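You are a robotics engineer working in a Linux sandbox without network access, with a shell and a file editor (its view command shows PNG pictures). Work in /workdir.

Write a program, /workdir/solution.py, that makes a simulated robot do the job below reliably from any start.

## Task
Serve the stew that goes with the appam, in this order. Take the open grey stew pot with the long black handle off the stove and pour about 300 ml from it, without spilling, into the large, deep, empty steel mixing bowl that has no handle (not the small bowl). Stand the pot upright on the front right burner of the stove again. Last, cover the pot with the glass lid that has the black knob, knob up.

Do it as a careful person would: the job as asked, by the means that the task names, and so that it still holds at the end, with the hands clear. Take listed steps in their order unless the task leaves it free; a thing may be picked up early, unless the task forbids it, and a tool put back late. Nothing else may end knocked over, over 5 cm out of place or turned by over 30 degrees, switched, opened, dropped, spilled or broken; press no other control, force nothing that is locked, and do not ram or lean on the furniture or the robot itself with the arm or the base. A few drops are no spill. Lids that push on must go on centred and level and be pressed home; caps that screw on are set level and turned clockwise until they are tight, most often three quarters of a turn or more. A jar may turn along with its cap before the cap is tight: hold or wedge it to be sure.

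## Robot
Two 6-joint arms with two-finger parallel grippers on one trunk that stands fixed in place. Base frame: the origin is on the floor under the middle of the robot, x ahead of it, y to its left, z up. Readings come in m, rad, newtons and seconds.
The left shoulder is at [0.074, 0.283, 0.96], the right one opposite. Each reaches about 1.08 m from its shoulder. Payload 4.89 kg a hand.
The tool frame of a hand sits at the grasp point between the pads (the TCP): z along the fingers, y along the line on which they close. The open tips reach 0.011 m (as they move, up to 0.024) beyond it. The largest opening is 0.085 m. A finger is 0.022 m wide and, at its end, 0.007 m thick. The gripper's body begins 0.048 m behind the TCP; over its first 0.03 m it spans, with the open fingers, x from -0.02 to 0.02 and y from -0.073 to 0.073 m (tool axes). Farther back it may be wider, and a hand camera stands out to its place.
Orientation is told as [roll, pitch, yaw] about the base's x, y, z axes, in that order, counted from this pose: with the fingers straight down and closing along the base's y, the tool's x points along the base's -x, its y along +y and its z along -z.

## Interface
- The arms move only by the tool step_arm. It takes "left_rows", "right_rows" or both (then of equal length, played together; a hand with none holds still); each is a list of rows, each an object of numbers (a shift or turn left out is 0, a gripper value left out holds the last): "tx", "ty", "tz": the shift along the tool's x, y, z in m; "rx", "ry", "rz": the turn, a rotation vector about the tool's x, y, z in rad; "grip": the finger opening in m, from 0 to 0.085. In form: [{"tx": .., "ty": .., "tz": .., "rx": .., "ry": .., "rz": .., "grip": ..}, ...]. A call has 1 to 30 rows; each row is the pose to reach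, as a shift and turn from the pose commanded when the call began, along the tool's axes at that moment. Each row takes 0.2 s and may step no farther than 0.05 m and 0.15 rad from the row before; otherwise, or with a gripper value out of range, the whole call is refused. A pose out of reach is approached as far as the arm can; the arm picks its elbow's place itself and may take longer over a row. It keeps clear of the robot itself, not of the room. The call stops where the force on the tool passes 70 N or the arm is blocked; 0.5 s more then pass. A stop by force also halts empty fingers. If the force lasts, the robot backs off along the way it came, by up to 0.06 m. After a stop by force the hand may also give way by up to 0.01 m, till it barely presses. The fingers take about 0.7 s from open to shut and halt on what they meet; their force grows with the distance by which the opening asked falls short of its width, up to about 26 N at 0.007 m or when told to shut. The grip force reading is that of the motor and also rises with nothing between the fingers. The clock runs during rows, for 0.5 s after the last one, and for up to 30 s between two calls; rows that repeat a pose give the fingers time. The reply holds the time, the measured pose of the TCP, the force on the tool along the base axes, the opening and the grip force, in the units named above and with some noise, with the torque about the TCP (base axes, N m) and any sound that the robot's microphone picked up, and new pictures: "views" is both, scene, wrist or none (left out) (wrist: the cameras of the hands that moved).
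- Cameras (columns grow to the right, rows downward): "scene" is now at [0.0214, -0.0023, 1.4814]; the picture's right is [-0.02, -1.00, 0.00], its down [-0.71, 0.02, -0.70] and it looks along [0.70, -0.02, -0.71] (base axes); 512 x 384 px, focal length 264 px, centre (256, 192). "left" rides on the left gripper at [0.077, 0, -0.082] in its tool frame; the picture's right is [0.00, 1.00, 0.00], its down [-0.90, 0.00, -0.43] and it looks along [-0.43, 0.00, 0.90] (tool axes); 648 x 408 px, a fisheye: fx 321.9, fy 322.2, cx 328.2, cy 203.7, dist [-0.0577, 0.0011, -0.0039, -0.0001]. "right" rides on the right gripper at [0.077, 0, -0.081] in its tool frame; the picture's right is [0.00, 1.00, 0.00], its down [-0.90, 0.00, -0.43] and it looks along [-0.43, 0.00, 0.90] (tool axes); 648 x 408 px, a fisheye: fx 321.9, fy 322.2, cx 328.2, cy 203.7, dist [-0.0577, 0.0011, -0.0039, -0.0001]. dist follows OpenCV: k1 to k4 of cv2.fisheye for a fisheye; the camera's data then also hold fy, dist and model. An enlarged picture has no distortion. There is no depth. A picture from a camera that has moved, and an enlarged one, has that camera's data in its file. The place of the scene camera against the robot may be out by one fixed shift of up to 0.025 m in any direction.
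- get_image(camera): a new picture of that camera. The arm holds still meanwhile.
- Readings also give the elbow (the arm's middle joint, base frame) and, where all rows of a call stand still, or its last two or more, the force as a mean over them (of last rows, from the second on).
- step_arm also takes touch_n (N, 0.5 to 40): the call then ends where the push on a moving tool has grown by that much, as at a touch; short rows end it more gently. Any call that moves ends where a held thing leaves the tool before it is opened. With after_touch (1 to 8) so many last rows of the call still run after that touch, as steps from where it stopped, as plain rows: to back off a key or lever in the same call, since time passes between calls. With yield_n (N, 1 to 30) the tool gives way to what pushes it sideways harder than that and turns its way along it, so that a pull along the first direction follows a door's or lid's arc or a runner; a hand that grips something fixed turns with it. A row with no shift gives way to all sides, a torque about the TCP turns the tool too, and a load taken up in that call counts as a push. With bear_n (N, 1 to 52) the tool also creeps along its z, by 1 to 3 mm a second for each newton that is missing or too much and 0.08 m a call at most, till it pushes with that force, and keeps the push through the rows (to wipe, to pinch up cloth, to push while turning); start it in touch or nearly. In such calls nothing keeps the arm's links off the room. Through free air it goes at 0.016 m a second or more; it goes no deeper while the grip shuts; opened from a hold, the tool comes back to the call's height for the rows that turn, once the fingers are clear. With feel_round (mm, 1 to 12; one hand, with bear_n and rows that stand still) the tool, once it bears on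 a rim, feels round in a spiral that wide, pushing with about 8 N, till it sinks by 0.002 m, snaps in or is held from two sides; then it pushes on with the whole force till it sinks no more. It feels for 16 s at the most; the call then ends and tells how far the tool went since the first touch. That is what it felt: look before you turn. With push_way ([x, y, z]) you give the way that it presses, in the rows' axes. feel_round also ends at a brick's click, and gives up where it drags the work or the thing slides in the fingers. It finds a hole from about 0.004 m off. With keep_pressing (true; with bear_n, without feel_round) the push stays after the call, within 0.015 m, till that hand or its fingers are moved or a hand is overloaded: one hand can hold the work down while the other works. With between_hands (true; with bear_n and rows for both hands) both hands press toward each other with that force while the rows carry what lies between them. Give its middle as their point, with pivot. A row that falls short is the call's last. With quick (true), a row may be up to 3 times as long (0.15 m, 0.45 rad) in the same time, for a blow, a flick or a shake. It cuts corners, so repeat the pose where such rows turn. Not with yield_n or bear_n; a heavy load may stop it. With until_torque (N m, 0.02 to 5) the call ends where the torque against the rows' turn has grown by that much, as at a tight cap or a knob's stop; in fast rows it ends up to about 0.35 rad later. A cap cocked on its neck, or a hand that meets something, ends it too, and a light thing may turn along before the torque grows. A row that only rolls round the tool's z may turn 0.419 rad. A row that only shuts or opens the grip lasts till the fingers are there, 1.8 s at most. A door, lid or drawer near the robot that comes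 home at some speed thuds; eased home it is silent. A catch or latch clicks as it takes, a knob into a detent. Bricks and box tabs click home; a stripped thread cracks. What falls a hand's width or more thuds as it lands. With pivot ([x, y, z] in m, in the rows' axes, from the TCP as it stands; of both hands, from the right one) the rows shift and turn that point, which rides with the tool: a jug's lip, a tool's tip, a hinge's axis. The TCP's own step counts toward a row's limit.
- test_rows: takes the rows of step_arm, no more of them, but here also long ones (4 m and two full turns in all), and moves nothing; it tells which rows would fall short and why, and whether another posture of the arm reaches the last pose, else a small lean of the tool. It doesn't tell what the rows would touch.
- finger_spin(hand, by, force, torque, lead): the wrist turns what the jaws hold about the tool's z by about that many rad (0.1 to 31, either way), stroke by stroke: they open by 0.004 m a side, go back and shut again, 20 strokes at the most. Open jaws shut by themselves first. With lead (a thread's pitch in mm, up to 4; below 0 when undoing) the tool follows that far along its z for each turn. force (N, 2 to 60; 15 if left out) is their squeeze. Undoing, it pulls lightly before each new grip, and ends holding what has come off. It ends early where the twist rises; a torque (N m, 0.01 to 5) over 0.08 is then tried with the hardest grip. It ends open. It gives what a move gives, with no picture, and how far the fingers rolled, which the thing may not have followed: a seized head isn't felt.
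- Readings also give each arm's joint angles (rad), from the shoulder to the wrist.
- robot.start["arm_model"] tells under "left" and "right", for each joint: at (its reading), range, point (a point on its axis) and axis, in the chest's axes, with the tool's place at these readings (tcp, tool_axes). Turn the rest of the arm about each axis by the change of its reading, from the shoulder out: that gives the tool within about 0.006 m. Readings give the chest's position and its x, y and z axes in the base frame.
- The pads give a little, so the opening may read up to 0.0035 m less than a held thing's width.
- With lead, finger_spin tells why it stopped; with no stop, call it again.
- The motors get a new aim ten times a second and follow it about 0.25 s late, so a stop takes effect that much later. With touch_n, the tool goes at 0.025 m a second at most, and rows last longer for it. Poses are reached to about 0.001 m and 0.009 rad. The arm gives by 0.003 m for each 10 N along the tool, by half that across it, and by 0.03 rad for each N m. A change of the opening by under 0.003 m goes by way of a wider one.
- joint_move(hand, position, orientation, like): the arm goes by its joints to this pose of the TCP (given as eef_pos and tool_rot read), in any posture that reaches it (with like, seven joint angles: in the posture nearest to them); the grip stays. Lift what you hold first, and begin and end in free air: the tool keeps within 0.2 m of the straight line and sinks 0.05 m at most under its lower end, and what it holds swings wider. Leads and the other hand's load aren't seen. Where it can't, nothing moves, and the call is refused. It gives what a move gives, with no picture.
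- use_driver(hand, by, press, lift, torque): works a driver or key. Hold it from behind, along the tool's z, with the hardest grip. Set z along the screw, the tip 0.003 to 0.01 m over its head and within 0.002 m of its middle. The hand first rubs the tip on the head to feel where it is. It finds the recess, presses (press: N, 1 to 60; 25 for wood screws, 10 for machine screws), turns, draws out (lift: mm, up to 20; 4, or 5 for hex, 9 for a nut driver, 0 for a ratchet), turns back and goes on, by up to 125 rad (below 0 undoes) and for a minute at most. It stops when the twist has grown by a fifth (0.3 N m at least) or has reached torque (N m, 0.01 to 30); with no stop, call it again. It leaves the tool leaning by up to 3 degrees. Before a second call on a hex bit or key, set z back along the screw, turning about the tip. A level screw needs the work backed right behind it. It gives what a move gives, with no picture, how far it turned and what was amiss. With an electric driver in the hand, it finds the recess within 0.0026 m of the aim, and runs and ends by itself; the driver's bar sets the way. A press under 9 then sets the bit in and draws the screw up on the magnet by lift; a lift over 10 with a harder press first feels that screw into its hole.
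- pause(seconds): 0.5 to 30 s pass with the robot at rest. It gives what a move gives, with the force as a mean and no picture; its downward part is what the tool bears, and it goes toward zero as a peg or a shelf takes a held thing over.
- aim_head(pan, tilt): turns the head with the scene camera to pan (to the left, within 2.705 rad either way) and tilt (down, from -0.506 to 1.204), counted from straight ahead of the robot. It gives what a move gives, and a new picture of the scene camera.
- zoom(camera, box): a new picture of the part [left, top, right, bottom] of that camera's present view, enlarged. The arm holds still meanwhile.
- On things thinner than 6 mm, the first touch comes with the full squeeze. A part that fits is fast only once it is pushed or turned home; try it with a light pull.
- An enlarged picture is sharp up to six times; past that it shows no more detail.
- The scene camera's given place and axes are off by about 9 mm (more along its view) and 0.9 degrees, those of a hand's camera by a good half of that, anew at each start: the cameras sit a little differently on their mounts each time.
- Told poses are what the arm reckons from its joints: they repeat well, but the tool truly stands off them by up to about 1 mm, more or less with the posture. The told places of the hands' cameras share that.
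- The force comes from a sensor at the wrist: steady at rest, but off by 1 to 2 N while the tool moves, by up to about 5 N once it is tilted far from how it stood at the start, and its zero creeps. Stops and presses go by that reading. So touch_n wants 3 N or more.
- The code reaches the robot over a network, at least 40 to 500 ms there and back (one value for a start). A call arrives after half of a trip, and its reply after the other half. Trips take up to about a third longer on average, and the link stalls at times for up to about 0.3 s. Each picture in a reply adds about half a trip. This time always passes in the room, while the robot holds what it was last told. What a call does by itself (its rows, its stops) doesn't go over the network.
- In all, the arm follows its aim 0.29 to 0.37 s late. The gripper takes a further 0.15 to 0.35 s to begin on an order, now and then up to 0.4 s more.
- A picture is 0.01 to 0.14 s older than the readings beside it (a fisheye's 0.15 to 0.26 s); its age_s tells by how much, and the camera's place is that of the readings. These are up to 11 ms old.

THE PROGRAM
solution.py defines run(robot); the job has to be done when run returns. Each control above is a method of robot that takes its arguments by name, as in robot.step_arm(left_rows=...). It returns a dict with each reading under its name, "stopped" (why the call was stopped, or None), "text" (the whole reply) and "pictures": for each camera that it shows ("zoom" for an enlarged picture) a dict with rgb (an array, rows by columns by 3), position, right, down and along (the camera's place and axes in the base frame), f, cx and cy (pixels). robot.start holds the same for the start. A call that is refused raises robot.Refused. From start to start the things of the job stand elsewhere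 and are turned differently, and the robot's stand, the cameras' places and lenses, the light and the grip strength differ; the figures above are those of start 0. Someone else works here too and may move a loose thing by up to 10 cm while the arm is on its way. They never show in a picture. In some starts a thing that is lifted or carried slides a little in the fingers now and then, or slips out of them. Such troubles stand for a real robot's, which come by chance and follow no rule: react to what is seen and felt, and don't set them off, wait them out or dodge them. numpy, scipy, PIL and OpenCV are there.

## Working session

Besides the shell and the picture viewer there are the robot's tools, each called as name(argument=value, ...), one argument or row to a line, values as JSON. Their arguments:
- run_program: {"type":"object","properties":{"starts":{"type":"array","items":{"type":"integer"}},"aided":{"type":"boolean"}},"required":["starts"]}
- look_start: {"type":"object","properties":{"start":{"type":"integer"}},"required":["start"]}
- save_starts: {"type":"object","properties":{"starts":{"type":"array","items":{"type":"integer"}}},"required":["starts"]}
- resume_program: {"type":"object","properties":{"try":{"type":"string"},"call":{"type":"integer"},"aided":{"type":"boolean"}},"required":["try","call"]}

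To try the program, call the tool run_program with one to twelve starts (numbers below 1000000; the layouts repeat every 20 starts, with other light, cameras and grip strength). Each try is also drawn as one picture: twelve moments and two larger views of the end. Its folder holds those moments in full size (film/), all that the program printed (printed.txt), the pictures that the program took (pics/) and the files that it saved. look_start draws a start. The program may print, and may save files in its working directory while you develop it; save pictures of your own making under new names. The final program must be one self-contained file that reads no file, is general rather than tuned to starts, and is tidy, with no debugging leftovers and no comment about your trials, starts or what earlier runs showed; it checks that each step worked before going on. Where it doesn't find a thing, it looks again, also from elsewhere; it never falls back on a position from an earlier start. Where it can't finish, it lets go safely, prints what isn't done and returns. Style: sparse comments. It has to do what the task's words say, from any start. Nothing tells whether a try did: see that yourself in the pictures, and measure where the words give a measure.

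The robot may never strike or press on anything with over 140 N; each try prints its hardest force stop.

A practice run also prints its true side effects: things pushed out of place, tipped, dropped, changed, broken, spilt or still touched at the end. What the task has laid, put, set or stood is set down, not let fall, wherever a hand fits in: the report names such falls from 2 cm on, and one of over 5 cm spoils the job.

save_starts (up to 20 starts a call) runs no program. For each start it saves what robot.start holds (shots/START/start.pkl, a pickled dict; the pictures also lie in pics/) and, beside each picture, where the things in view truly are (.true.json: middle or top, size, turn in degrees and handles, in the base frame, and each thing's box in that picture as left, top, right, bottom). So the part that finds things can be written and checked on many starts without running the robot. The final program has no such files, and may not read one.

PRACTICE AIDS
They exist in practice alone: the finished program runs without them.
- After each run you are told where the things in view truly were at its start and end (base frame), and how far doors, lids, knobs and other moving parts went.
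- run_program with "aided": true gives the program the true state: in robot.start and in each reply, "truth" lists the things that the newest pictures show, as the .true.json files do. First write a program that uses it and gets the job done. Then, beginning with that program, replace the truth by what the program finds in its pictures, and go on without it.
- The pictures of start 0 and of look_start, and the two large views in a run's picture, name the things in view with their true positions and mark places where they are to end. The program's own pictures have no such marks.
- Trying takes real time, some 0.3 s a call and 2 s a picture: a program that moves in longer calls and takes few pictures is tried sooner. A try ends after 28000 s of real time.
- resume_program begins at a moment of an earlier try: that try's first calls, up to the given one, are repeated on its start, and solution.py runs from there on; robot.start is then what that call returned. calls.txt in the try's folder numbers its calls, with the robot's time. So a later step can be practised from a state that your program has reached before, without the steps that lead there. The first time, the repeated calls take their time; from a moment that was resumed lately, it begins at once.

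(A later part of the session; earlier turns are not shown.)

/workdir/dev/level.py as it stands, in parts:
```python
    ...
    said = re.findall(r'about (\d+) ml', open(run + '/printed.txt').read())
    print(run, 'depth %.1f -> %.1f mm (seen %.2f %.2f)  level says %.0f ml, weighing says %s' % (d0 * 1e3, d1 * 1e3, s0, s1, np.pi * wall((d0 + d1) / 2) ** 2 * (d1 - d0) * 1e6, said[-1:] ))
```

run_program(
  starts=[80,81,82,83,84,85,86,87,88,89],
)

```text
start 80: the program ran to its end; ended at 297 s after 157 calls; force stops 0; side effects: none; picture: runs/035_start80/film.png
truly, at the start (base frame, m): stew pot middle [0.743, 0.355, 0.985], turned -90.0 degrees; steel mixing bowl middle [0.545, 0.046, 0.847], turned 88.0 degrees; large glass lid middle [0.531, -0.365, 0.829], turned -78.0 degrees; back right burner knob middle [0.616, 0.46, 0.854], turned to 0.0 degrees (shut 0.0, open 150.0); front right burner knob middle [0.616, 0.34, 0.854], turned to 0.0 degrees (shut 0.0, open 150.0); back left burner knob middle [0.616, 0.59, 0.854], turned to 150.0 degrees (shut 0.0, open 150.0); pan support middle [0.792, 0.35, 0.917], turned -44.0 degrees; burner head middle [0.792, 0.35, 0.909], turned 48.0 degrees
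truly, at the end (base frame, m): stew pot middle [0.758, 0.363, 0.985], turned -96.0 degrees; steel mixing bowl middle [0.545, 0.046, 0.847], turned 88.0 degrees; large glass lid middle [0.795, 0.347, 1.052], turned -24.0 degrees; pan support middle [0.792, 0.349, 0.917], turned -44.0 degrees; burner head middle [0.792, 0.35, 0.909], turned 48.0 degrees; pan support middle [1.027, 0.35, 0.916], turned -60.0 degrees; burner head middle [1.027, 0.35, 0.909], turned 0.0 degrees; front right burner knob middle [0.616, 0.34, 0.854], turned to 0.0 degrees (shut 0.0, open 150.0); back right burner knob middle [0.616, 0.46, 0.854], turned to 0.0 degrees (shut 0.0, open 150.0); fluted dinner plate middle [0.758, 0.721, 0.949], turned -90.0 degrees; appam pancake middle [0.756, 0.725, 0.948]; pan support middle [0.792, 0.7, 0.916], turned -70.0 degrees
truly, parts that move: back right burner knob turns from 0 (shut) to 150 (open) degrees: 0 at the start, 0 to 0 on the way, 0 at the end; front right burner knob turns from 0 (shut) to 150 (open) degrees: 0 at the start, 0 to 0 on the way, 0 at the end; back left burner knob turns from 0 (shut) to 150 (open) degrees: 150 at the start, 150 to 150 on the way, 150 at the end; front left burner knob turns from 0 (shut) to 150 (open) degrees: 0 at the start, 0 to 0 on the way, 0 at the end; top drawer slides from 0 (shut) to 475 (open) mm: 0 at the start, 0 to 0 on the way, 0 at the end; second drawer slides from 0 (shut) to 475 (open) mm: 0 at the start, 0 to 0 on the way, 0 at the end
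Trouble: left hand: stopped in row 11 (left hand): the held thing left the tool; the commanded pose is now the measured one
Done: about 300 ml served, the pot is back on its burner and covered.

start 81: the program ran to its end; ended at 293 s after 155 calls; force stops 0; side effects: none; picture: runs/035_start81/film.png
truly, at the start (base frame, m): stew pot middle [0.793, 0.304, 0.985], turned -90.0 degrees; steel mixing bowl middle [0.606, -0.114, 0.847], turned -113.0 degrees; large glass lid middle [0.592, -0.423, 0.829], turned -170.0 degrees; front right burner knob middle [0.666, 0.29, 0.854], turned to 0.0 degrees (shut 0.0, open 150.0); back right burner knob middle [0.666, 0.41, 0.854], turned to 0.0 degrees (shut 0.0, open 150.0)
truly, at the end (base frame, m): stew pot middle [0.808, 0.313, 0.985], turned -94.0 degrees; steel mixing bowl middle [0.606, -0.114, 0.847], turned -113.0 degrees; large glass lid middle [0.844, 0.297, 1.052], turned -123.0 degrees; pan support middle [0.841, 0.301, 0.917], turned -44.0 degrees; burner head middle [0.842, 0.3, 0.909], turned 48.0 degrees; pan support middle [1.077, 0.3, 0.916], turned -60.0 degrees; burner head middle [1.077, 0.3, 0.909], turned 0.0 degrees; front right burner knob middle [0.666, 0.29, 0.854], turned to 0.0 degrees (shut 0.0, open 150.0); back right burner knob middle [0.666, 0.41, 0.854], turned to 0.0 degrees (shut 0.0, open 150.0); fluted dinner plate middle [0.808, 0.671, 0.949], turned -90.0 degrees; appam pancake middle [0.806, 0.675, 0.948]; pan support middle [0.842, 0.65, 0.916], turned -70.0 degrees; back left burner knob middle [0.666, 0.54, 0.854], turned to 150.0 degrees (shut 0.0, open 150.0)
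truly, parts that move: front right burner knob turns from 0 (shut) to 150 (open) degrees: 0 at the start, 0 to 0 on the way, 0 at the end; back right burner knob turns from 0 (shut) to 150 (open) degrees: 0 at the start, 0 to 0 on the way, 0 at the end; back left burner knob turns from 0 (shut) to 150 (open) degrees: 150 at the start, 150 to 150 on the way, 150 at the end; front left burner knob turns from 0 (shut) to 150 (open) degrees: 0 at the start, 0 to 0 on the way, 0 at the end; top drawer slides from 0 (shut) to 475 (open) mm: 0 at the start, 0 to 0 on the way, 0 at the end; second drawer slides from 0 (shut) to 475 (open) mm: 0 at the start, 0 to 0 on the way, 0 at the end
Done: about 300 ml served, the pot is back on its burner and covered.

start 82: the program ran to its end; ended at 277 s after 155 calls; force stops 0; side effects: none; picture: runs/035_start82/film.png
truly, at the start (base frame, m): stew pot middle [0.743, 0.304, 0.985], turned -90.0 degrees; steel mixing bowl middle [0.605, 0.025, 0.847], turned 95.0 degrees; large glass lid middle [0.553, -0.472, 0.829], turned -67.0 degrees
truly, at the end (base frame, m): stew pot middle [0.758, 0.308, 0.985], turned -92.0 degrees; steel mixing bowl middle [0.605, 0.025, 0.847], turned 95.0 degrees; large glass lid middle [0.793, 0.294, 1.052], turned -19.0 degrees; pan support middle [0.793, 0.298, 0.917], turned -43.0 degrees; burner head middle [0.792, 0.3, 0.909], turned 48.0 degrees; pan support middle [1.027, 0.3, 0.916], turned -60.0 degrees; burner head middle [1.027, 0.3, 0.909], turned 0.0 degrees; front right burner knob middle [0.616, 0.29, 0.854], turned to 0.0 degrees (shut 0.0, open 150.0); back right burner knob middle [0.616, 0.41, 0.854], turned to 0.0 degrees (shut 0.0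, open 150.0); fluted dinner plate middle [0.758, 0.671, 0.949], turned -90.0 degrees
truly, parts that move: front right burner knob turns from 0 (shut) to 150 (open) degrees: 0 at the start, 0 to 0 on the way, 0 at the end; back right burner knob turns from 0 (shut) to 150 (open) degrees: 0 at the start, 0 to 0 on the way, 0 at the end; back left burner knob turns from 0 (shut) to 150 (open) degrees: 150 at the start, 150 to 150 on the way, 150 at the end; front left burner knob turns from 0 (shut) to 150 (open) degrees: 0 at the start, 0 to 0 on the way, 0 at the end; top drawer slides from 0 (shut) to 475 (open) mm: 0 at the start, 0 to 0 on the way, 0 at the end; second drawer slides from 0 (shut) to 475 (open) mm: 0 at the start, 0 to 0 on the way, 0 at the end
Done: about 300 ml served, the pot is back on its burner and covered.

start 83: the program ran to its end; ended at 319 s after 184 calls; force stops 0; side effects: none; picture: runs/035_start83/film.png
truly, at the start (base frame, m): stew pot middle [0.693, 0.254, 0.985], turned -90.0 degrees; steel mixing bowl middle [0.547, -0.04, 0.847], turned -12.0 degrees; large glass lid middle [0.507, -0.485, 0.829], turned 158.0 degrees; front right burner knob middle [0.566, 0.24, 0.854], turned to 0.0 degrees (shut 0.0, open 150.0)
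truly, at the end (base frame, m): stew pot middle [0.711, 0.267, 0.985], turned -103.0 degrees; steel mixing bowl middle [0.547, -0.04, 0.847], turned -12.0 degrees; large glass lid middle [0.741, 0.247, 1.052], turned -155.0 degrees; pan support middle [0.742, 0.25, 0.917], turned -44.0 degrees; burner head middle [0.742, 0.25, 0.909], turned 48.0 degrees; pan support middle [0.977, 0.25, 0.916], turned -60.0 degrees; burner head middle [0.977, 0.25, 0.909], turned 0.0 degrees; front right burner knob middle [0.566, 0.24, 0.854], turned to 0.0 degrees (shut 0.0, open 150.0); back right burner knob middle [0.566, 0.36, 0.854], turned to 0.0 degrees (shut 0.0, open 150.0); fluted dinner plate middle [0.708, 0.621, 0.949], turned -90.0 degrees; appam pancake middle [0.706, 0.625, 0.948]; pan support middle [0.742, 0.6, 0.916], turned -70.0 degrees; back left burner knob middle [0.566, 0.49, 0.854], turned to 150.0 degrees (shut 0.0, open 150.0); burner head middle [0.742, 0.6, 0.909], turned -30.0 degrees
truly, parts that move: front right burner knob turns from 0 (shut) to 150 (open) degrees: 0 at the start, 0 to 0 on the way, 0 at the end; back right burner knob turns from 0 (shut) to 150 (open) degrees: 0 at the start, 0 to 0 on the way, 0 at the end; back left burner knob turns from 0 (shut) to 150 (open) degrees: 150 at the start, 150 to 150 on the way, 150 at the end; front left burner knob turns from 0 (shut) to 150 (open) degrees: 0 at the start, 0 to 0 on the way, 0 at the end; top drawer slides from 0 (shut) to 475 (open) mm: 0 at the start, 0 to 0 on the way, 0 at the end; second drawer slides from 0 (shut) to 475 (open) mm: 0 at the start, 0 to 0 on the way, 0 at the end
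Done: about 300 ml served, the pot is back on its burner and covered.

start 84: the program ran to its end; ended at 294 s after 134 calls; force stops 0; side effects: none; picture: runs/035_start84/film.png
truly, at the start (base frame, m): stew pot middle [0.793, 0.255, 0.985], turned -90.0 degrees; steel mixing bowl middle [0.609, -0.071, 0.847], turned -122.0 degrees; large glass lid middle [0.638, -0.324, 0.829], turned -88.0 degrees
truly, at the end (base frame, m): stew pot middle [0.806, 0.263, 0.985], turned -94.0 degrees; steel mixing bowl middle [0.609, -0.071, 0.847], turned -122.0 degrees; large glass lid middle [0.841, 0.249, 1.051], turned -48.0 degrees; pan support middle [0.842, 0.25, 0.917], turned -44.0 degrees; burner head middle [0.842, 0.25, 0.909], turned 48.0 degrees; pan support middle [1.077, 0.25, 0.916], turned -60.0 degrees; burner head middle [1.077, 0.25, 0.909], turned 0.0 degrees; front right burner knob middle [0.666, 0.24, 0.854], turned to 0.0 degrees (shut 0.0, open 150.0); back right burner knob middle [0.666, 0.36, 0.854], turned to 0.0 degrees (shut 0.0, open 150.0); fluted dinner plate middle [0.808, 0.621, 0.949], turned -90.0 degrees; appam pancake middle [0.806, 0.625, 0.948]; pan support middle [0.842, 0.6, 0.916], turned -70.0 degrees; back left burner knob middle [0.666, 0.49, 0.854], turned to 150.0 degrees (shut 0.0, open 150.0); burner head middle [0.842, 0.6, 0.909], turned -30.0 degrees
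truly, parts that move: front right burner knob turns from 0 (shut) to 150 (open) degrees: 0 at the start, 0 to 0 on the way, 0 at the end; back right burner knob turns from 0 (shut) to 150 (open) degrees: 0 at the start, 0 to 0 on the way, 0 at the end; back left burner knob turns from 0 (shut) to 150 (open) degrees: 150 at the start, 150 to 150 on the way, 150 at the end; front left burner knob turns from 0 (shut) to 150 (open) degrees: 0 at the start, 0 to 0 on the way, 0 at the end; top drawer slides from 0 (shut) to 475 (open) mm: 0 at the start, 0 to 0 on the way, 0 at the end; second drawer slides from 0 (shut) to 475 (open) mm: 0 at the start, 0 to 0 on the way, 0 at the end
Done: about 300 ml served, the pot is back on its burner and covered.

start 85: the program ran to its end; ended at 280 s after 134 calls; force stops 0; side effects: none; picture: runs/035_start85/film.png
truly, at the start (base frame, m): stew pot middle [0.693, 0.304, 0.985], turned -90.0 degrees; steel mixing bowl middle [0.494, -0.013, 0.847], turned -84.0 degrees; large glass lid middle [0.49, -0.304, 0.829], turned 28.0 degrees; front right burner knob middle [0.566, 0.29, 0.854], turned to 0.0 degrees (shut 0.0, open 150.0); back right burner knob middle [0.566, 0.41, 0.854], turned to 0.0 degrees (shut 0.0, open 150.0)
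truly, at the end (base frame, m): stew pot middle [0.709, 0.313, 0.985], turned -94.0 degrees; steel mixing bowl middle [0.494, -0.013, 0.847], turned -84.0 degrees; large glass lid middle [0.746, 0.297, 1.052], turned 76.0 degrees; pan support middle [0.742, 0.3, 0.917], turned -44.0 degrees; burner head middle [0.742, 0.3, 0.909], turned 48.0 degrees; pan support middle [0.977, 0.3, 0.916], turned -60.0 degrees; burner head middle [0.977, 0.3, 0.909], turned 0.0 degrees; front right burner knob middle [0.566, 0.29, 0.854], turned to 0.0 degrees (shut 0.0, open 150.0); back right burner knob middle [0.566, 0.41, 0.854], turned to 0.0 degrees (shut 0.0, open 150.0); fluted dinner plate middle [0.708, 0.671, 0.949], turned -90.0 degrees; appam pancake middle [0.706, 0.675, 0.948]; pan support middle [0.742, 0.65, 0.916], turned -70.0 degrees; burner head middle [0.742, 0.65, 0.909], turned -30.0 degrees; back left burner knob middle [0.566, 0.54, 0.854], turned to 150.0 degrees (shut 0.0, open 150.0)
truly, parts that move: front right burner knob turns from 0 (shut) to 150 (open) degrees: 0 at the start, 0 to 0 on the way, 0 at the end; back right burner knob turns from 0 (shut) to 150 (open) degrees: 0 at the start, 0 to 0 on the way, 0 at the end; back left burner knob turns from 0 (shut) to 150 (open) degrees: 150 at the start, 150 to 150 on the way, 150 at the end; front left burner knob turns from 0 (shut) to 150 (open) degrees: 0 at the start, 0 to 0 on the way, 0 at the end; top drawer slides from 0 (shut) to 475 (open) mm: 0 at the start, 0 to 0 on the way, 0 at the end; second drawer slides from 0 (shut) to 475 (open) mm: 0 at the start, 0 to 0 on the way, 0 at the end
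Done: about 300 ml served, the pot is back on its burner and covered.

start 86: the program ran to its end; ended at 298 s after 134 calls; force stops 0; side effects: none; picture: runs/035_start86/film.png
truly, at the start (base frame, m): stew pot middle [0.743, 0.354, 0.985], turned -90.0 degrees; steel mixing bowl middle [0.612, 0.011, 0.847], turned -3.0 degrees; large glass lid middle [0.532, -0.29, 0.829], turned 102.0 degrees
truly, at the end (base frame, m): stew pot middle [0.758, 0.363, 0.985], turned -95.0 degrees; steel mixing bowl middle [0.612, 0.011, 0.847], turned -3.0 degrees; front right burner top [0.792, 0.35, 0.941], turned -90.0 degrees; large glass lid middle [0.794, 0.346, 1.051], turned 154.0 degrees; pan support middle [0.792, 0.348, 0.917], turned -44.0 degrees; burner head middle [0.792, 0.35, 0.909], turned 48.0 degrees; pan support middle [1.027, 0.35, 0.916], turned -60.0 degrees; burner head middle [1.027, 0.35, 0.909], turned 0.0 degrees; front right burner knob middle [0.616, 0.34, 0.854], turned to 0.0 degrees (shut 0.0, open 150.0); back right burner knob middle [0.616, 0.46, 0.854], turned to 0.0 degrees (shut 0.0, open 150.0); fluted dinner plate middle [0.758, 0.721, 0.949], turned -90.0 degrees; appam pancake middle [0.756, 0.725, 0.948]; pan support middle [0.792, 0.7, 0.916], turned -70.0 degrees; burner head middle [0.792, 0.7, 0.909], turned -30.0 degrees; back left burner knob middle [0.616, 0.59, 0.854], turned to 150.0 degrees (shut 0.0, open 150.0)
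truly, parts that move: front right burner knob turns from 0 (shut) to 150 (open) degrees: 0 at the start, 0 to 0 on the way, 0 at the end; back right burner knob turns from 0 (shut) to 150 (open) degrees: 0 at the start, 0 to 0 on the way, 0 at the end; back left burner knob turns from 0 (shut) to 150 (open) degrees: 150 at the start, 150 to 150 on the way, 150 at the end; front left burner knob turns from 0 (shut) to 150 (open) degrees: 0 at the start, 0 to 0 on the way, 0 at the end; top drawer slides from 0 (shut) to 475 (open) mm: 0 at the start, 0 to 0 on the way, 0 at the end; second drawer slides from 0 (shut) to 475 (open) mm: 0 at the start, 0 to 0 on the way, 0 at the end
Done: about 300 ml served, the pot is back on its burner and covered.

start 87: the program ran to its end; ended at 272 s after 155 calls; force stops 0; side effects: none; picture: runs/035_start87/film.png
truly, at the start (base frame, m): stew pot middle [0.793, 0.254, 0.985], turned -90.0 degrees; steel mixing bowl middle [0.61, -0.057, 0.847], turned -42.0 degrees; large glass lid middle [0.631, -0.431, 0.829], turned 174.0 degrees
truly, at the end (base frame, m): stew pot middle [0.808, 0.264, 0.985], turned -95.0 degrees; steel mixing bowl middle [0.61, -0.057, 0.847], turned -42.0 degrees; large glass lid middle [0.845, 0.248, 1.052], turned -144.0 degrees; pan support middle [0.842, 0.25, 0.917], turned -44.0 degrees; burner head middle [0.842, 0.25, 0.909], turned 48.0 degrees; pan support middle [1.077, 0.25, 0.916], turned -60.0 degrees; burner head middle [1.077, 0.25, 0.909], turned 0.0 degrees; front right burner knob middle [0.666, 0.24, 0.854], turned to 0.0 degrees (shut 0.0, open 150.0); back right burner knob middle [0.666, 0.36, 0.854], turned to 0.0 degrees (shut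 0.0, open 150.0); fluted dinner plate middle [0.808, 0.621, 0.949], turned -90.0 degrees; appam pancake middle [0.806, 0.625, 0.948]; pan support middle [0.842, 0.6, 0.916], turned -70.0 degrees; back left burner knob middle [0.666, 0.49, 0.854], turned to 150.0 degrees (shut 0.0, open 150.0)
truly, parts that move: front right burner knob turns from 0 (shut) to 150 (open) degrees: 0 at the start, 0 to 0 on the way, 0 at the end; back right burner knob turns from 0 (shut) to 150 (open) degrees: 0 at the start, 0 to 0 on the way, 0 at the end; back left burner knob turns from 0 (shut) to 150 (open) degrees: 150 at the start, 150 to 150 on the way, 150 at the end; front left burner knob turns from 0 (shut) to 150 (open) degrees: 0 at the start, 0 to 0 on the way, 0 at the end; top drawer slides from 0 (shut) to 475 (open) mm: 0 at the start, 0 to 0 on the way, 0 at the end; second drawer slides from 0 (shut) to 475 (open) mm: 0 at the start, 0 to 0 on the way, 0 at the end
Done: about 300 ml served, the pot is back on its burner and covered.

start 88: the program ran to its end; ended at 272 s after 140 calls; force stops 0; side effects: none; picture: runs/035_start88/film.png
truly, at the start (base frame, m): stew pot middle [0.793, 0.304, 0.985], turned -90.0 degrees; steel mixing bowl middle [0.619, -0.044, 0.847], turned 87.0 degrees; large glass lid middle [0.603, -0.271, 0.829], turned -95.0 degrees
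truly, at the end (base frame, m): stew pot middle [0.805, 0.31, 0.985], turned -92.0 degrees; steel mixing bowl middle [0.619, -0.044, 0.847], turned 87.0 degrees; large glass lid middle [0.84, 0.296, 1.052], turned -53.0 degrees; pan support middle [0.842, 0.3, 0.917], turned -44.0 degrees; burner head middle [0.842, 0.3, 0.909], turned 48.0 degrees; pan support middle [1.077, 0.3, 0.916], turned -60.0 degrees; burner head middle [1.077, 0.3, 0.909], turned 0.0 degrees; front right burner knob middle [0.666, 0.29, 0.854], turned to 0.0 degrees (shut 0.0, open 150.0); back right burner knob middle [0.666, 0.41, 0.854], turned to 0.0 degrees (shut 0.0, open 150.0); fluted dinner plate middle [0.808, 0.671, 0.949], turned -90.0 degrees; back left burner knob middle [0.666, 0.54, 0.854], turned to 150.0 degrees (shut 0.0, open 150.0); appam pancake middle [0.806, 0.675, 0.948]
truly, parts that move: front right burner knob turns from 0 (shut) to 150 (open) degrees: 0 at the start, 0 to 0 on the way, 0 at the end; back right burner knob turns from 0 (shut) to 150 (open) degrees: 0 at the start, 0 to 0 on the way, 0 at the end; back left burner knob turns from 0 (shut) to 150 (open) degrees: 150 at the start, 150 to 150 on the way, 150 at the end; front left burner knob turns from 0 (shut) to 150 (open) degrees: 0 at the start, 0 to 0 on the way, 0 at the end; top drawer slides from 0 (shut) to 475 (open) mm: 0 at the start, 0 to 0 on the way, 0 at the end; second drawer slides from 0 (shut) to 475 (open) mm: 0 at the start, 0 to 0 on the way, 0 at the end
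Done: about 300 ml served, the pot is back on its burner and covered.

start 89: the program ran to its end; ended at 308 s after 137 calls; force stops 0; side effects: none; picture: runs/035_start89/film.png
truly, at the start (base frame, m): stew pot middle [0.743, 0.304, 0.985], turned -90.0 degrees; steel mixing bowl middle [0.566, 0.016, 0.847], turned 177.0 degrees; large glass lid middle [0.532, -0.256, 0.829], turned 87.0 degrees; front right burner knob middle [0.616, 0.29, 0.854], turned to 0.0 degrees (shut 0.0, open 150.0); back right burner knob middle [0.616, 0.41, 0.854], turned to 0.0 degrees (shut 0.0, open 150.0); pan support middle [0.792, 0.3, 0.917], turned -44.0 degrees; back left burner knob middle [0.616, 0.54, 0.854], turned to 150.0 degrees (shut 0.0, open 150.0)
truly, at the end (base frame, m): stew pot middle [0.758, 0.311, 0.985], turned -93.0 degrees; steel mixing bowl middle [0.566, 0.016, 0.847], turned 177.0 degrees; large glass lid middle [0.794, 0.298, 1.051], turned 132.0 degrees; pan support middle [0.792, 0.299, 0.917], turned -44.0 degrees; burner head middle [0.792, 0.3, 0.909], turned 48.0 degrees; pan support middle [1.027, 0.3, 0.916], turned -60.0 degrees; burner head middle [1.027, 0.3, 0.909], turned 0.0 degrees; front right burner knob middle [0.616, 0.29, 0.854], turned to 0.0 degrees (shut 0.0, open 150.0); back right burner knob middle [0.616, 0.41, 0.854], turned to 0.0 degrees (shut 0.0, open 150.0); fluted dinner plate middle [0.758, 0.671, 0.949], turned -90.0 degrees; appam pancake middle [0.756, 0.675, 0.948]; pan support middle [0.792, 0.65, 0.916], turned -70.0 degrees; back left burner knob middle [0.616, 0.54, 0.854], turned to 150.0 degrees (shut 0.0, open 150.0)
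truly, parts that move: front right burner knob turns from 0 (shut) to 150 (open) degrees: 0 at the start, 0 to 0 on the way, 0 at the end; back right burner knob turns from 0 (shut) to 150 (open) degrees: 0 at the start, 0 to 0 on the way, 0 at the end; back left burner knob turns from 0 (shut) to 150 (open) degrees: 150 at the start, 150 to 150 on the way, 150 at the end; front left burner knob turns from 0 (shut) to 150 (open) degrees: 0 at the start, 0 to 0 on the way, 0 at the end; top drawer slides from 0 (shut) to 475 (open) mm: 0 at the start, 0 to 0 on the way, 0 at the end; second drawer slides from 0 (shut) to 475 (open) mm: 0 at the start, 0 to 0 on the way, 0 at the end
Done: about 300 ml served, the pot is back on its burner and covered.
```

```bash
cd /workdir && sed -i "s/level says %.0f ml, weighing says %s/level (calibrated) says %.0f ml, program says %s/; s/(d1 - d0) \* 1e6, said/(d1 - d0) * 1e6 \/ 0.937, said/" dev/level.py && python dev/level.py runs/035_*; sed -n 20,125p runs/035_start83/calls.txt | awk '{printf "%s:%s(%s) ", $1, $4, $2}'
```

```text
runs/035_start80 depth 29.1 -> 40.4 mm (seen 1.00 0.98)  level (calibrated) says 284 ml, program says ['300']
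runs/035_start81 depth 29.2 -> 40.9 mm (seen 1.00 1.00)  level (calibrated) says 295 ml, program says ['300']
runs/035_start82 depth 28.1 -> 40.4 mm (seen 1.00 0.99)  level (calibrated) says 308 ml, program says ['300']
runs/035_start83 depth 28.7 -> 40.0 mm (seen 1.00 1.00)  level (calibrated) says 283 ml, program says ['300']
runs/035_start84 depth 29.3 -> 41.7 mm (seen 1.00 1.00)  level (calibrated) says 313 ml, program says ['300']
runs/035_start85 depth 28.2 -> 39.4 mm (seen 1.00 1.00)  level (calibrated) says 279 ml, program says ['300']
runs/035_start86 depth 30.4 -> 42.5 mm (seen 1.00 0.98)  level (calibrated) says 308 ml, program says ['300']
runs/035_start87 depth 29.0 -> 41.9 mm (seen 1.00 0.99)  level (calibrated) says 326 ml, program says ['300']
runs/035_start88 depth 29.5 -> 40.9 mm (seen 1.00 0.99)  level (calibrated) says 287 ml, program says ['300']
runs/035_start89 depth 30.2 -> 42.2 mm (seen 1.00 0.99)  level (calibrated) says 305 ml, program says ['300']
20:joint_move(42.1) 21:joint_move(43.8) 22:joint_move(45.5) 23:step_arm(50.2) 24:step_arm(52.4) 25:zoom(52.6) 26:zoom(55.0) 27:test_rows(55.7) 28:step_arm(58.3) 29:step_arm(62.9) 30:pause(64.1) 31:pause(65.3) 32:zoom(65.5) 33:step_arm(71.3) 34:step_arm(75.0) 35:step_arm(76.0) 36:step_arm(78.4) 37:step_arm(80.2) 38:step_arm(82.0) 39:step_arm(84.5) 40:pause(85.7) 41:pause(86.9) 42:step_arm(90.5) 43:zoom(90.8) 44:step_arm(93.7) 45:get_image(93.9) 46:step_arm(95.1) 47:get_image(95.3) 48:test_rows(95.6) 49:step_arm(102.2) 50:zoom(102.5) 51:step_arm(104.4) 52:get_image(104.6) 53:step_arm(108.0) 54:pause(109.2) 55:pause(110.4) 56:pause(111.6) 57:pause(112.8) 58:pause(114.0) 59:pause(115.2) 60:step_arm(116.2) 61:get_image(116.5) 62:step_arm(119.8) 63:step_arm(120.8) 64:get_image(121.0) 65:test_rows(121.4) 66:step_arm(122.6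) 67:zoom(122.8) 68:step_arm(124.9) 69:get_image(125.1) 70:step_arm(128.5) 71:step_arm(129.5) 72:get_image(129.7) 73:step_arm(133.1) 74:step_arm(134.1) 75:get_image(134.3) 76:step_arm(135.4) 77:get_image(135.6) 78:test_rows(136.0) 79:step_arm(137.2) 80:zoom(137.4) 81:step_arm(139.2) 82:get_image(139.5) 83:step_arm(142.8) 84:step_arm(143.8) 85:get_image(144.0) 86:zoom(144.4) 87:step_arm(152.2) 88:zoom(152.4) 89:pause(154.3) 90:pause(155.5) 91:pause(156.7) 92:pause(157.9) 93:pause(159.2) 94:pause(160.4) 95:step_arm(161.6) 96:step_arm(162.6) 97:get_image(162.8) 98:zoom(163.1) 99:step_arm(170.7) 100:zoom(170.9) 101:pause(173.0) 102:pause(174.2) 103:pause(175.4) 104:pause(176.6) 105:pause(177.8) 106:pause(179.0) 107:step_arm(182.2) 108:test_rows(182.4) 109:test_rows(182.7) 110:step_arm(187.8) 111:step_arm(190.9) 112:zoom(191.1) 113:test_rows(192.0) 114:test_rows(192.2) 115:step_arm(194.7) 116:zoom(194.9) 117:test_rows(195.8) 118:test_rows(196.0) 119:step_arm(197.4) 120:step_arm(201.1) 121:step_arm(204.2) 122:step_arm(205.8) 123:step_arm(208.0) 124:step_arm(209.4) 125:zoom(209.6) 
```

run_program(
  starts=[90,91,92,93,94,95,96,97,98,99],
)

```text
start 90: the program ran to its end; ended at 303 s after 158 calls; force stops 0; side effects: none; picture: runs/036_start90/film.png
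truly, at the start (base frame, m): stew pot middle [0.743, 0.255, 0.985], turned -90.0 degrees; steel mixing bowl middle [0.565, -0.088, 0.847], turned -142.0 degrees; large glass lid middle [0.551, -0.442, 0.829], turned -78.0 degrees
truly, at the end (base frame, m): stew pot middle [0.759, 0.269, 0.985], turned -102.0 degrees; steel mixing bowl middle [0.565, -0.088, 0.847], turned -142.0 degrees; large glass lid middle [0.788, 0.25, 1.051], turned -32.0 degrees; pan support middle [0.792, 0.251, 0.917], turned -44.0 degrees; burner head middle [0.792, 0.25, 0.909], turned 48.0 degrees; pan support middle [1.027, 0.25, 0.916], turned -60.0 degrees; burner head middle [1.027, 0.25, 0.909], turned 0.0 degrees; front right burner knob middle [0.616, 0.24, 0.854], turned to 0.0 degrees (shut 0.0, open 150.0); back right burner knob middle [0.616, 0.36, 0.854], turned to 0.0 degrees (shut 0.0, open 150.0); fluted dinner plate middle [0.758, 0.621, 0.949], turned -90.0 degrees; appam pancake middle [0.756, 0.625, 0.948]; pan support middle [0.792, 0.6, 0.916], turned -70.0 degrees; back left burner knob middle [0.616, 0.49, 0.854], turned to 150.0 degrees (shut 0.0, open 150.0); burner head middle [0.792, 0.6, 0.909], turned -30.0 degrees
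truly, parts that move: front right burner knob turns from 0 (shut) to 150 (open) degrees: 0 at the start, 0 to 0 on the way, 0 at the end; back right burner knob turns from 0 (shut) to 150 (open) degrees: 0 at the start, 0 to 0 on the way, 0 at the end; back left burner knob turns from 0 (shut) to 150 (open) degrees: 150 at the start, 150 to 150 on the way, 150 at the end; front left burner knob turns from 0 (shut) to 150 (open) degrees: 0 at the start, 0 to 0 on the way, 0 at the end; top drawer slides from 0 (shut) to 475 (open) mm: 0 at the start, 0 to 0 on the way, 0 at the end; second drawer slides from 0 (shut) to 475 (open) mm: 0 at the start, 0 to 0 on the way, 0 at the end
Done: about 300 ml served, the pot is back on its burner and covered.

start 91: the program ran to its end; ended at 308 s after 155 calls; force stops 0; side effects: none; picture: runs/036_start91/film.png
truly, at the start (base frame, m): stew pot middle [0.743, 0.305, 0.985], turned -90.0 degrees; steel mixing bowl middle [0.529, -0.115, 0.847], turned 176.0 degrees; large glass lid middle [0.554, -0.424, 0.829], turned 164.0 degrees; front right burner knob middle [0.616, 0.29, 0.854], turned to 0.0 degrees (shut 0.0, open 150.0)
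truly, at the end (base frame, m): stew pot middle [0.757, 0.312, 0.985], turned -94.0 degrees; steel mixing bowl middle [0.529, -0.115, 0.847], turned 176.0 degrees; large glass lid middle [0.791, 0.299, 1.052], turned -146.0 degrees; pan support middle [0.792, 0.3, 0.917], turned -44.0 degrees; burner head middle [0.792, 0.3, 0.909], turned 48.0 degrees; pan support middle [1.027, 0.3, 0.916], turned -60.0 degrees; burner head middle [1.027, 0.3, 0.909], turned 0.0 degrees; front right burner knob middle [0.616, 0.29, 0.854], turned to 0.0 degrees (shut 0.0, open 150.0); back right burner knob middle [0.616, 0.41, 0.854], turned to 0.0 degrees (shut 0.0, open 150.0); fluted dinner plate middle [0.758, 0.671, 0.949], turned -90.0 degrees; appam pancake middle [0.756, 0.675, 0.948]; pan support middle [0.792, 0.65, 0.916], turned -70.0 degrees; back left burner knob middle [0.616, 0.54, 0.854], turned to 150.0 degrees (shut 0.0, open 150.0); burner head middle [0.792, 0.65, 0.909], turned -30.0 degrees
truly, parts that move: front right burner knob turns from 0 (shut) to 150 (open) degrees: 0 at the start, 0 to 0 on the way, 0 at the end; back right burner knob turns from 0 (shut) to 150 (open) degrees: 0 at the start, 0 to 0 on the way, 0 at the end; back left burner knob turns from 0 (shut) to 150 (open) degrees: 150 at the start, 150 to 150 on the way, 150 at the end; front left burner knob turns from 0 (shut) to 150 (open) degrees: 0 at the start, 0 to 0 on the way, 0 at the end; top drawer slides from 0 (shut) to 475 (open) mm: 0 at the start, 0 to 0 on the way, 0 at the end; second drawer slides from 0 (shut) to 475 (open) mm: 0 at the start, 0 to 0 on the way, 0 at the end
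Done: about 300 ml served, the pot is back on its burner and covered.

start 92: the program ran to its end; ended at 297 s after 161 calls; force stops 0; side effects: none; picture: runs/036_start92/film.png
truly, at the start (base frame, m): stew pot middle [0.693, 0.354, 0.985], turned -90.0 degrees; steel mixing bowl middle [0.509, 0.049, 0.847], turned 168.0 degrees; large glass lid middle [0.514, -0.362, 0.829], turned 11.0 degrees; front right burner knob middle [0.566, 0.34, 0.854], turned to 0.0 degrees (shut 0.0, open 150.0); back right burner knob middle [0.566, 0.46, 0.854], turned to 0.0 degrees (shut 0.0, open 150.0); pan support middle [0.742, 0.35, 0.917], turned -44.0 degrees
truly, at the end (base frame, m): stew pot middle [0.708, 0.36, 0.985], turned -91.0 degrees; steel mixing bowl middle [0.509, 0.049, 0.847], turned 168.0 degrees; large glass lid middle [0.743, 0.348, 1.052], turned 73.0 degrees; pan support middle [0.742, 0.35, 0.917], turned -44.0 degrees; burner head middle [0.742, 0.35, 0.909], turned 48.0 degrees; pan support middle [0.977, 0.35, 0.916], turned -60.0 degrees; burner head middle [0.977, 0.35, 0.909], turned 0.0 degrees; front right burner knob middle [0.566, 0.34, 0.854], turned to 0.0 degrees (shut 0.0, open 150.0); back right burner knob middle [0.566, 0.46, 0.854], turned to 0.0 degrees (shut 0.0, open 150.0); fluted dinner plate middle [0.708, 0.721, 0.949], turned -90.0 degrees; pan support middle [0.742, 0.7, 0.916], turned -70.0 degrees; appam pancake middle [0.706, 0.725, 0.948]
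truly, parts that move: front right burner knob turns from 0 (shut) to 150 (open) degrees: 0 at the start, 0 to 0 on the way, 0 at the end; back right burner knob turns from 0 (shut) to 150 (open) degrees: 0 at the start, 0 to 0 on the way, 0 at the end; back left burner knob turns from 0 (shut) to 150 (open) degrees: 150 at the start, 150 to 150 on the way, 150 at the end; front left burner knob turns from 0 (shut) to 150 (open) degrees: 0 at the start, 0 to 0 on the way, 0 at the end; top drawer slides from 0 (shut) to 475 (open) mm: 0 at the start, 0 to 0 on the way, 0 at the end
Trouble: left hand: stopped in row 4 (left hand): the held thing left the tool; the commanded pose is now the measured one
Done: about 300 ml served, the pot is back on its burner and covered.

start 93: the program ran to its end; ended at 295 s after 134 calls; force stops 0; side effects: none; picture: runs/036_start93/film.png
truly, at the start (base frame, m): stew pot middle [0.693, 0.354, 0.985], turned -90.0 degrees; steel mixing bowl middle [0.504, 0.027, 0.847], turned -44.0 degrees; large glass lid middle [0.499, -0.283, 0.829], turned 14.0 degrees; front right burner knob middle [0.566, 0.34, 0.854], turned to 0.0 degrees (shut 0.0, open 150.0)
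truly, at the end (base frame, m): stew pot middle [0.705, 0.357, 0.985], turned -92.0 degrees; steel mixing bowl middle [0.504, 0.027, 0.847], turned -44.0 degrees; large glass lid middle [0.74, 0.346, 1.051], turned 66.0 degrees; pan support middle [0.743, 0.35, 0.917], turned -44.0 degrees; burner head middle [0.742, 0.35, 0.909], turned 48.0 degrees; pan support middle [0.977, 0.35, 0.916], turned -60.0 degrees; burner head middle [0.977, 0.35, 0.909], turned 0.0 degrees; front right burner knob middle [0.566, 0.34, 0.854], turned to 0.0 degrees (shut 0.0, open 150.0); back right burner knob middle [0.566, 0.46, 0.854], turned to 0.0 degrees (shut 0.0, open 150.0); fluted dinner plate middle [0.708, 0.721, 0.949], turned -90.0 degrees; back left burner knob middle [0.566, 0.59, 0.854], turned to 150.0 degrees (shut 0.0, open 150.0); appam pancake middle [0.706, 0.725, 0.948]; pan support middle [0.742, 0.7, 0.916], turned -70.0 degrees
truly, parts that move: front right burner knob turns from 0 (shut) to 150 (open) degrees: 0 at the start, 0 to 0 on the way, 0 at the end; back right burner knob turns from 0 (shut) to 150 (open) degrees: 0 at the start, 0 to 0 on the way, 0 at the end; back left burner knob turns from 0 (shut) to 150 (open) degrees: 150 at the start, 150 to 150 on the way, 150 at the end; front left burner knob turns from 0 (shut) to 150 (open) degrees: 0 at the start, 0 to 0 on the way, 0 at the end; top drawer slides from 0 (shut) to 475 (open) mm: 0 at the start, 0 to 0 on the way, 0 at the end; second drawer slides from 0 (shut) to 475 (open) mm: 0 at the start, 0 to 0 on the way, 0 at the end
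Done: about 300 ml served, the pot is back on its burner and covered.

start 94: the program ran to its end; ended at 238 s after 102 calls; force stops 0; side effects: none; picture: runs/036_start94/film.png
truly, at the start (base frame, m): stew pot middle [0.743, 0.254, 0.985], turned -90.0 degrees; steel mixing bowl middle [0.541, -0.079, 0.847], turned -175.0 degrees; large glass lid middle [0.572, -0.392, 0.829], turned -100.0 degrees; back right burner knob middle [0.616, 0.36, 0.854], turned to 0.0 degrees (shut 0.0, open 150.0); front right burner knob middle [0.616, 0.24, 0.854], turned to 0.0 degrees (shut 0.0, open 150.0)
truly, at the end (base frame, m): stew pot middle [0.743, 0.254, 0.985], turned -90.0 degrees; steel mixing bowl middle [0.541, -0.079, 0.847], turned -175.0 degrees; large glass lid middle [0.572, -0.392, 0.829], turned -100.0 degrees; appam pancake middle [0.756, 0.625, 0.948]; fluted dinner plate middle [0.758, 0.621, 0.949], turned -90.0 degrees; tall steel canister lid middle [0.644, 0.862, 0.993], turned -90.0 degrees; pan support middle [0.792, 0.6, 0.916], turned -70.0 degrees; burner head middle [0.792, 0.6, 0.909], turned -30.0 degrees
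truly, parts that move: back right burner knob turns from 0 (shut) to 150 (open) degrees: 0 at the start, 0 to 0 on the way, 0 at the end; front right burner knob turns from 0 (shut) to 150 (open) degrees: 0 at the start, 0 to 0 on the way, 0 at the end; back left burner knob turns from 0 (shut) to 150 (open) degrees: 150 at the start, 150 to 150 on the way, 150 at the end; front left burner knob turns from 0 (shut) to 150 (open) degrees: 0 at the start, 0 to 0 on the way, 0 at the end
Trouble: the pot wasn't found
Trouble: the pot wasn't found
Trouble: the pot wasn't found
Trouble: the pot wasn't found
Trouble: the pot wasn't found
Trouble: the pot wasn't found
Not done: pouring the stew, covering the pot

start 95: the program ran to its end; ended at 421 s after 203 calls; force stops 0; side effects: none; picture: runs/036_start95/film.png
truly, at the start (base frame, m): stew pot middle [0.743, 0.254, 0.985], turned -90.0 degrees; steel mixing bowl middle [0.571, -0.129, 0.847], turned 87.0 degrees; large glass lid middle [0.547, -0.566, 0.829], turned -47.0 degrees
truly, at the end (base frame, m): stew pot middle [0.761, 0.267, 0.985], turned -103.0 degrees; steel mixing bowl middle [0.571, -0.129, 0.847], turned 87.0 degrees; large glass lid middle [0.793, 0.249, 1.052], turned -8.0 degrees; pan support middle [0.793, 0.248, 0.917], turned -44.0 degrees; burner head middle [0.792, 0.25, 0.909], turned 48.0 degrees; pan support middle [1.027, 0.25, 0.916], turned -60.0 degrees; burner head middle [1.027, 0.25, 0.909], turned 0.0 degrees; front right burner knob middle [0.616, 0.24, 0.854], turned to 0.0 degrees (shut 0.0, open 150.0); back right burner knob middle [0.616, 0.36, 0.854], turned to 0.0 degrees (shut 0.0, open 150.0); fluted dinner plate middle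 [0.758, 0.621, 0.949], turned -90.0 degrees; appam pancake middle [0.756, 0.625, 0.948]; pan support middle [0.792, 0.6, 0.916], turned -70.0 degrees; back left burner knob middle [0.616, 0.49, 0.854], turned to 150.0 degrees (shut 0.0, open 150.0)
truly, parts that move: back right burner knob turns from 0 (shut) to 150 (open) degrees: 0 at the start, 0 to 0 on the way, 0 at the end; front right burner knob turns from 0 (shut) to 150 (open) degrees: 0 at the start, 0 to 0 on the way, 0 at the end; back left burner knob turns from 0 (shut) to 150 (open) degrees: 150 at the start, 150 to 150 on the way, 150 at the end; front left burner knob turns from 0 (shut) to 150 (open) degrees: 0 at the start, 0 to 0 on the way, 0 at the end; top drawer slides from 0 (shut) to 475 (open) mm: 0 at the start, 0 to 0 on the way, 0 at the end; second drawer slides from 0 (shut) to 475 (open) mm: 0 at the start, 0 to 0 on the way, 0 at the end
Trouble: right hand: stopped in row 4 (right hand): the held thing left the tool; the commanded pose is now the measured one
Trouble: left hand: stopped in row 4 (left hand): the held thing left the tool; the commanded pose is now the measured one
Done: about 300 ml served, the pot is back on its burner and covered.

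start 96: the program ran to its end; ended at 247 s after 136 calls; force stops 0; side effects: none; picture: runs/036_start96/film.png
truly, at the start (base frame, m): stew pot middle [0.743, 0.304, 0.985], turned -90.0 degrees; steel mixing bowl middle [0.563, -0.041, 0.847], turned 159.0 degrees; large glass lid middle [0.541, -0.33, 0.829], turned -32.0 degrees; front right burner knob middle [0.616, 0.29, 0.854], turned to 0.0 degrees (shut 0.0, open 150.0)
truly, at the end (base frame, m): stew pot middle [0.756, 0.31, 0.985], turned -95.0 degrees; steel mixing bowl middle [0.563, -0.041, 0.847], turned 159.0 degrees; large glass lid middle [0.789, 0.296, 1.051], turned 16.0 degrees; pan support middle [0.792, 0.301, 0.917], turned -44.0 degrees; burner head middle [0.792, 0.3, 0.909], turned 48.0 degrees; pan support middle [1.027, 0.3, 0.916], turned -60.0 degrees; burner head middle [1.027, 0.3, 0.909], turned 0.0 degrees; front right burner knob middle [0.616, 0.29, 0.854], turned to 0.0 degrees (shut 0.0, open 150.0); back right burner knob middle [0.616, 0.41, 0.854], turned to 0.0 degrees (shut 0.0, open 150.0); fluted dinner plate middle [0.758, 0.671, 0.949], turned -90.0 degrees
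truly, parts that move: front right burner knob turns from 0 (shut) to 150 (open) degrees: 0 at the start, 0 to 0 on the way, 0 at the end; back right burner knob turns from 0 (shut) to 150 (open) degrees: 0 at the start, 0 to 0 on the way, 0 at the end; back left burner knob turns from 0 (shut) to 150 (open) degrees: 150 at the start, 150 to 150 on the way, 150 at the end; front left burner knob turns from 0 (shut) to 150 (open) degrees: 0 at the start, 0 to 0 on the way, 0 at the end; top drawer slides from 0 (shut) to 475 (open) mm: 0 at the start, 0 to 0 on the way, 0 at the end; second drawer slides from 0 (shut) to 475 (open) mm: 0 at the start, 0 to 0 on the way, 0 at the end
Done: about 300 ml served, the pot is back on its burner and covered.

start 97: the program ran to its end; ended at 320 s after 155 calls; force stops 0; side effects: none; picture: runs/036_start97/film.png
truly, at the start (base frame, m): stew pot middle [0.793, 0.354, 0.985], turned -90.0 degrees; steel mixing bowl middle [0.577, 0.056, 0.847], turned 159.0 degrees; large glass lid middle [0.607, -0.475, 0.829], turned -98.0 degrees; front right burner knob middle [0.666, 0.34, 0.854], turned to 0.0 degrees (shut 0.0, open 150.0)
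truly, at the end (base frame, m): stew pot middle [0.807, 0.361, 0.985], turned -93.0 degrees; steel mixing bowl middle [0.577, 0.056, 0.847], turned 159.0 degrees; large glass lid middle [0.84, 0.348, 1.051], turned -48.0 degrees; pan support middle [0.843, 0.35, 0.917], turned -44.0 degrees; burner head middle [0.842, 0.35, 0.909], turned 48.0 degrees; pan support middle [1.077, 0.35, 0.916], turned -60.0 degrees; burner head middle [1.077, 0.35, 0.909], turned 0.0 degrees; front right burner knob middle [0.666, 0.34, 0.854], turned to 0.0 degrees (shut 0.0, open 150.0); back right burner knob middle [0.666, 0.46, 0.854], turned to 0.0 degrees (shut 0.0, open 150.0); fluted dinner plate middle [0.808, 0.721, 0.949], turned -90.0 degrees; appam pancake middle [0.806, 0.725, 0.948]; pan support middle [0.842, 0.7, 0.916], turned -70.0 degrees; back left burner knob middle [0.666, 0.59, 0.854], turned to 150.0 degrees (shut 0.0, open 150.0); burner head middle [0.842, 0.7, 0.909], turned -30.0 degrees
truly, parts that move: front right burner knob turns from 0 (shut) to 150 (open) degrees: 0 at the start, 0 to 0 on the way, 0 at the end; back right burner knob turns from 0 (shut) to 150 (open) degrees: 0 at the start, 0 to 0 on the way, 0 at the end; back left burner knob turns from 0 (shut) to 150 (open) degrees: 150 at the start, 150 to 150 on the way, 150 at the end; front left burner knob turns from 0 (shut) to 150 (open) degrees: 0 at the start, 0 to 0 on the way, 0 at the end; top drawer slides from 0 (shut) to 475 (open) mm: 0 at the start, 0 to 0 on the way, 0 at the end; second drawer slides from 0 (shut) to 475 (open) mm: 0 at the start, 0 to 0 on the way, 0 at the end
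Done: about 300 ml served, the pot is back on its burner and covered.

start 98: the program ran to its end; ended at 251 s after 134 calls; force stops 0; side effects: none; picture: runs/036_start98/film.png
truly, at the start (base frame, m): stew pot middle [0.793, 0.304, 0.985], turned -90.0 degrees; steel mixing bowl middle [0.589, 0.002, 0.847], turned 168.0 degrees; large glass lid middle [0.591, -0.32, 0.829], turned -160.0 degrees
truly, at the end (base frame, m): stew pot middle [0.809, 0.311, 0.985], turned -96.0 degrees; steel mixing bowl middle [0.589, 0.002, 0.847], turned 168.0 degrees; large glass lid middle [0.846, 0.295, 1.052], turned -108.0 degrees; pan support middle [0.843, 0.298, 0.917], turned -43.0 degrees; burner head middle [0.842, 0.3, 0.909], turned 48.0 degrees; pan support middle [1.077, 0.3, 0.916], turned -60.0 degrees; burner head middle [1.077, 0.3, 0.909], turned 0.0 degrees; front right burner knob middle [0.666, 0.29, 0.854], turned to 0.0 degrees (shut 0.0, open 150.0); back right burner knob middle [0.666, 0.41, 0.854], turned to 0.0 degrees (shut 0.0, open 150.0); fluted dinner plate middle [0.808, 0.671, 0.949], turned -90.0 degrees
truly, parts that move: front right burner knob turns from 0 (shut) to 150 (open) degrees: 0 at the start, 0 to 0 on the way, 0 at the end; back right burner knob turns from 0 (shut) to 150 (open) degrees: 0 at the start, 0 to 0 on the way, 0 at the end; back left burner knob turns from 0 (shut) to 150 (open) degrees: 150 at the start, 150 to 150 on the way, 150 at the end; front left burner knob turns from 0 (shut) to 150 (open) degrees: 0 at the start, 0 to 0 on the way, 0 at the end; top drawer slides from 0 (shut) to 475 (open) mm: 0 at the start, 0 to 0 on the way, 0 at the end; second drawer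 slides from 0 (shut) to 475 (open) mm: 0 at the start, 0 to 0 on the way, 0 at the end
Done: about 300 ml served, the pot is back on its burner and covered.

start 99: the program ran to its end; ended at 817 s after 359 calls; force stops 0; side effects: spilled 169 ml or g; something was spilt; picture: runs/036_start99/film.png
truly, at the start (base frame, m): stew pot middle [0.743, 0.304, 0.985], turned -90.0 degrees; steel mixing bowl middle [0.522, -0.017, 0.847], turned -10.0 degrees; large glass lid middle [0.556, -0.268, 0.829], turned -175.0 degrees; back right burner knob middle [0.616, 0.41, 0.854], turned to 0.0 degrees (shut 0.0, open 150.0); front right burner knob middle [0.616, 0.29, 0.854], turned to 0.0 degrees (shut 0.0, open 150.0); back left burner knob middle [0.616, 0.54, 0.854], turned to 150.0 degrees (shut 0.0, open 150.0); pan support middle [0.792, 0.3, 0.917], turned -44.0 degrees
truly, at the end (base frame, m): stew pot middle [0.758, 0.316, 0.985], turned -98.0 degrees; steel mixing bowl middle [0.522, -0.017, 0.847], turned -10.0 degrees; front right burner top [0.792, 0.3, 0.941], turned -90.0 degrees; large glass lid middle [0.556, -0.268, 0.829], turned -175.0 degrees; noodle saucepan middle [0.799, -0.568, 0.846], turned -87.0 degrees; masala cup middle [0.905, -0.625, 0.811], turned -90.0 degrees; dry noodle cake middle [0.975, -0.515, 0.816], turned -76.0 degrees; fork middle [0.848, -0.685, 0.811], turned -90.0 degrees; steel side plate middle [0.975, -0.515, 0.807], turned -90.0 degrees; steel stew bowl middle [0.995, -0.678, 0.826], turned -90.0 degrees; spoon middle [0.732, -0.655, 0.809], turned -88.0 degrees; pan support middle [0.792, 0.301, 0.917], turned -44.0 degrees; burner head middle [0.792, 0.3, 0.909], turned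 48.0 degrees; steel water jug middle [0.985, -0.813, 0.876], turned -140.0 degrees; school tiffin box lid middle [0.785, -0.825, 0.852], turned -90.0 degrees; school tiffin box middle [0.785, -0.825, 0.828], turned -90.0 degrees
truly, parts that move: back right burner knob turns from 0 (shut) to 150 (open) degrees: 0 at the start, 0 to 0 on the way, 0 at the end; front right burner knob turns from 0 (shut) to 150 (open) degrees: 0 at the start, 0 to 0 on the way, 0 at the end; back left burner knob turns from 0 (shut) to 150 (open) degrees: 150 at the start, 150 to 150 on the way, 150 at the end; front left burner knob turns from 0 (shut) to 150 (open) degrees: 0 at the start, 0 to 0 on the way, 0 at the end; top drawer slides from 0 (shut) to 475 (open) mm: 0 at the start, 0 to 0 on the way, 0 at the end
Trouble: the bowl is out of sight
Trouble: the lid wasn't found
Trouble: the lid wasn't found
Trouble: the lid wasn't found
Trouble: the lid wasn't found
Trouble: the lid wasn't found
Trouble: the lid wasn't found
Trouble: the lid wasn't found
Trouble: the lid wasn't found
Trouble: the lid wasn't found
Trouble: the lid wasn't found
Trouble: the lid wasn't found
Trouble: the lid wasn't found
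Trouble: the lid wasn't found
Trouble: the lid wasn't found
Trouble: the lid wasn't found
Not done: covering the pot
```

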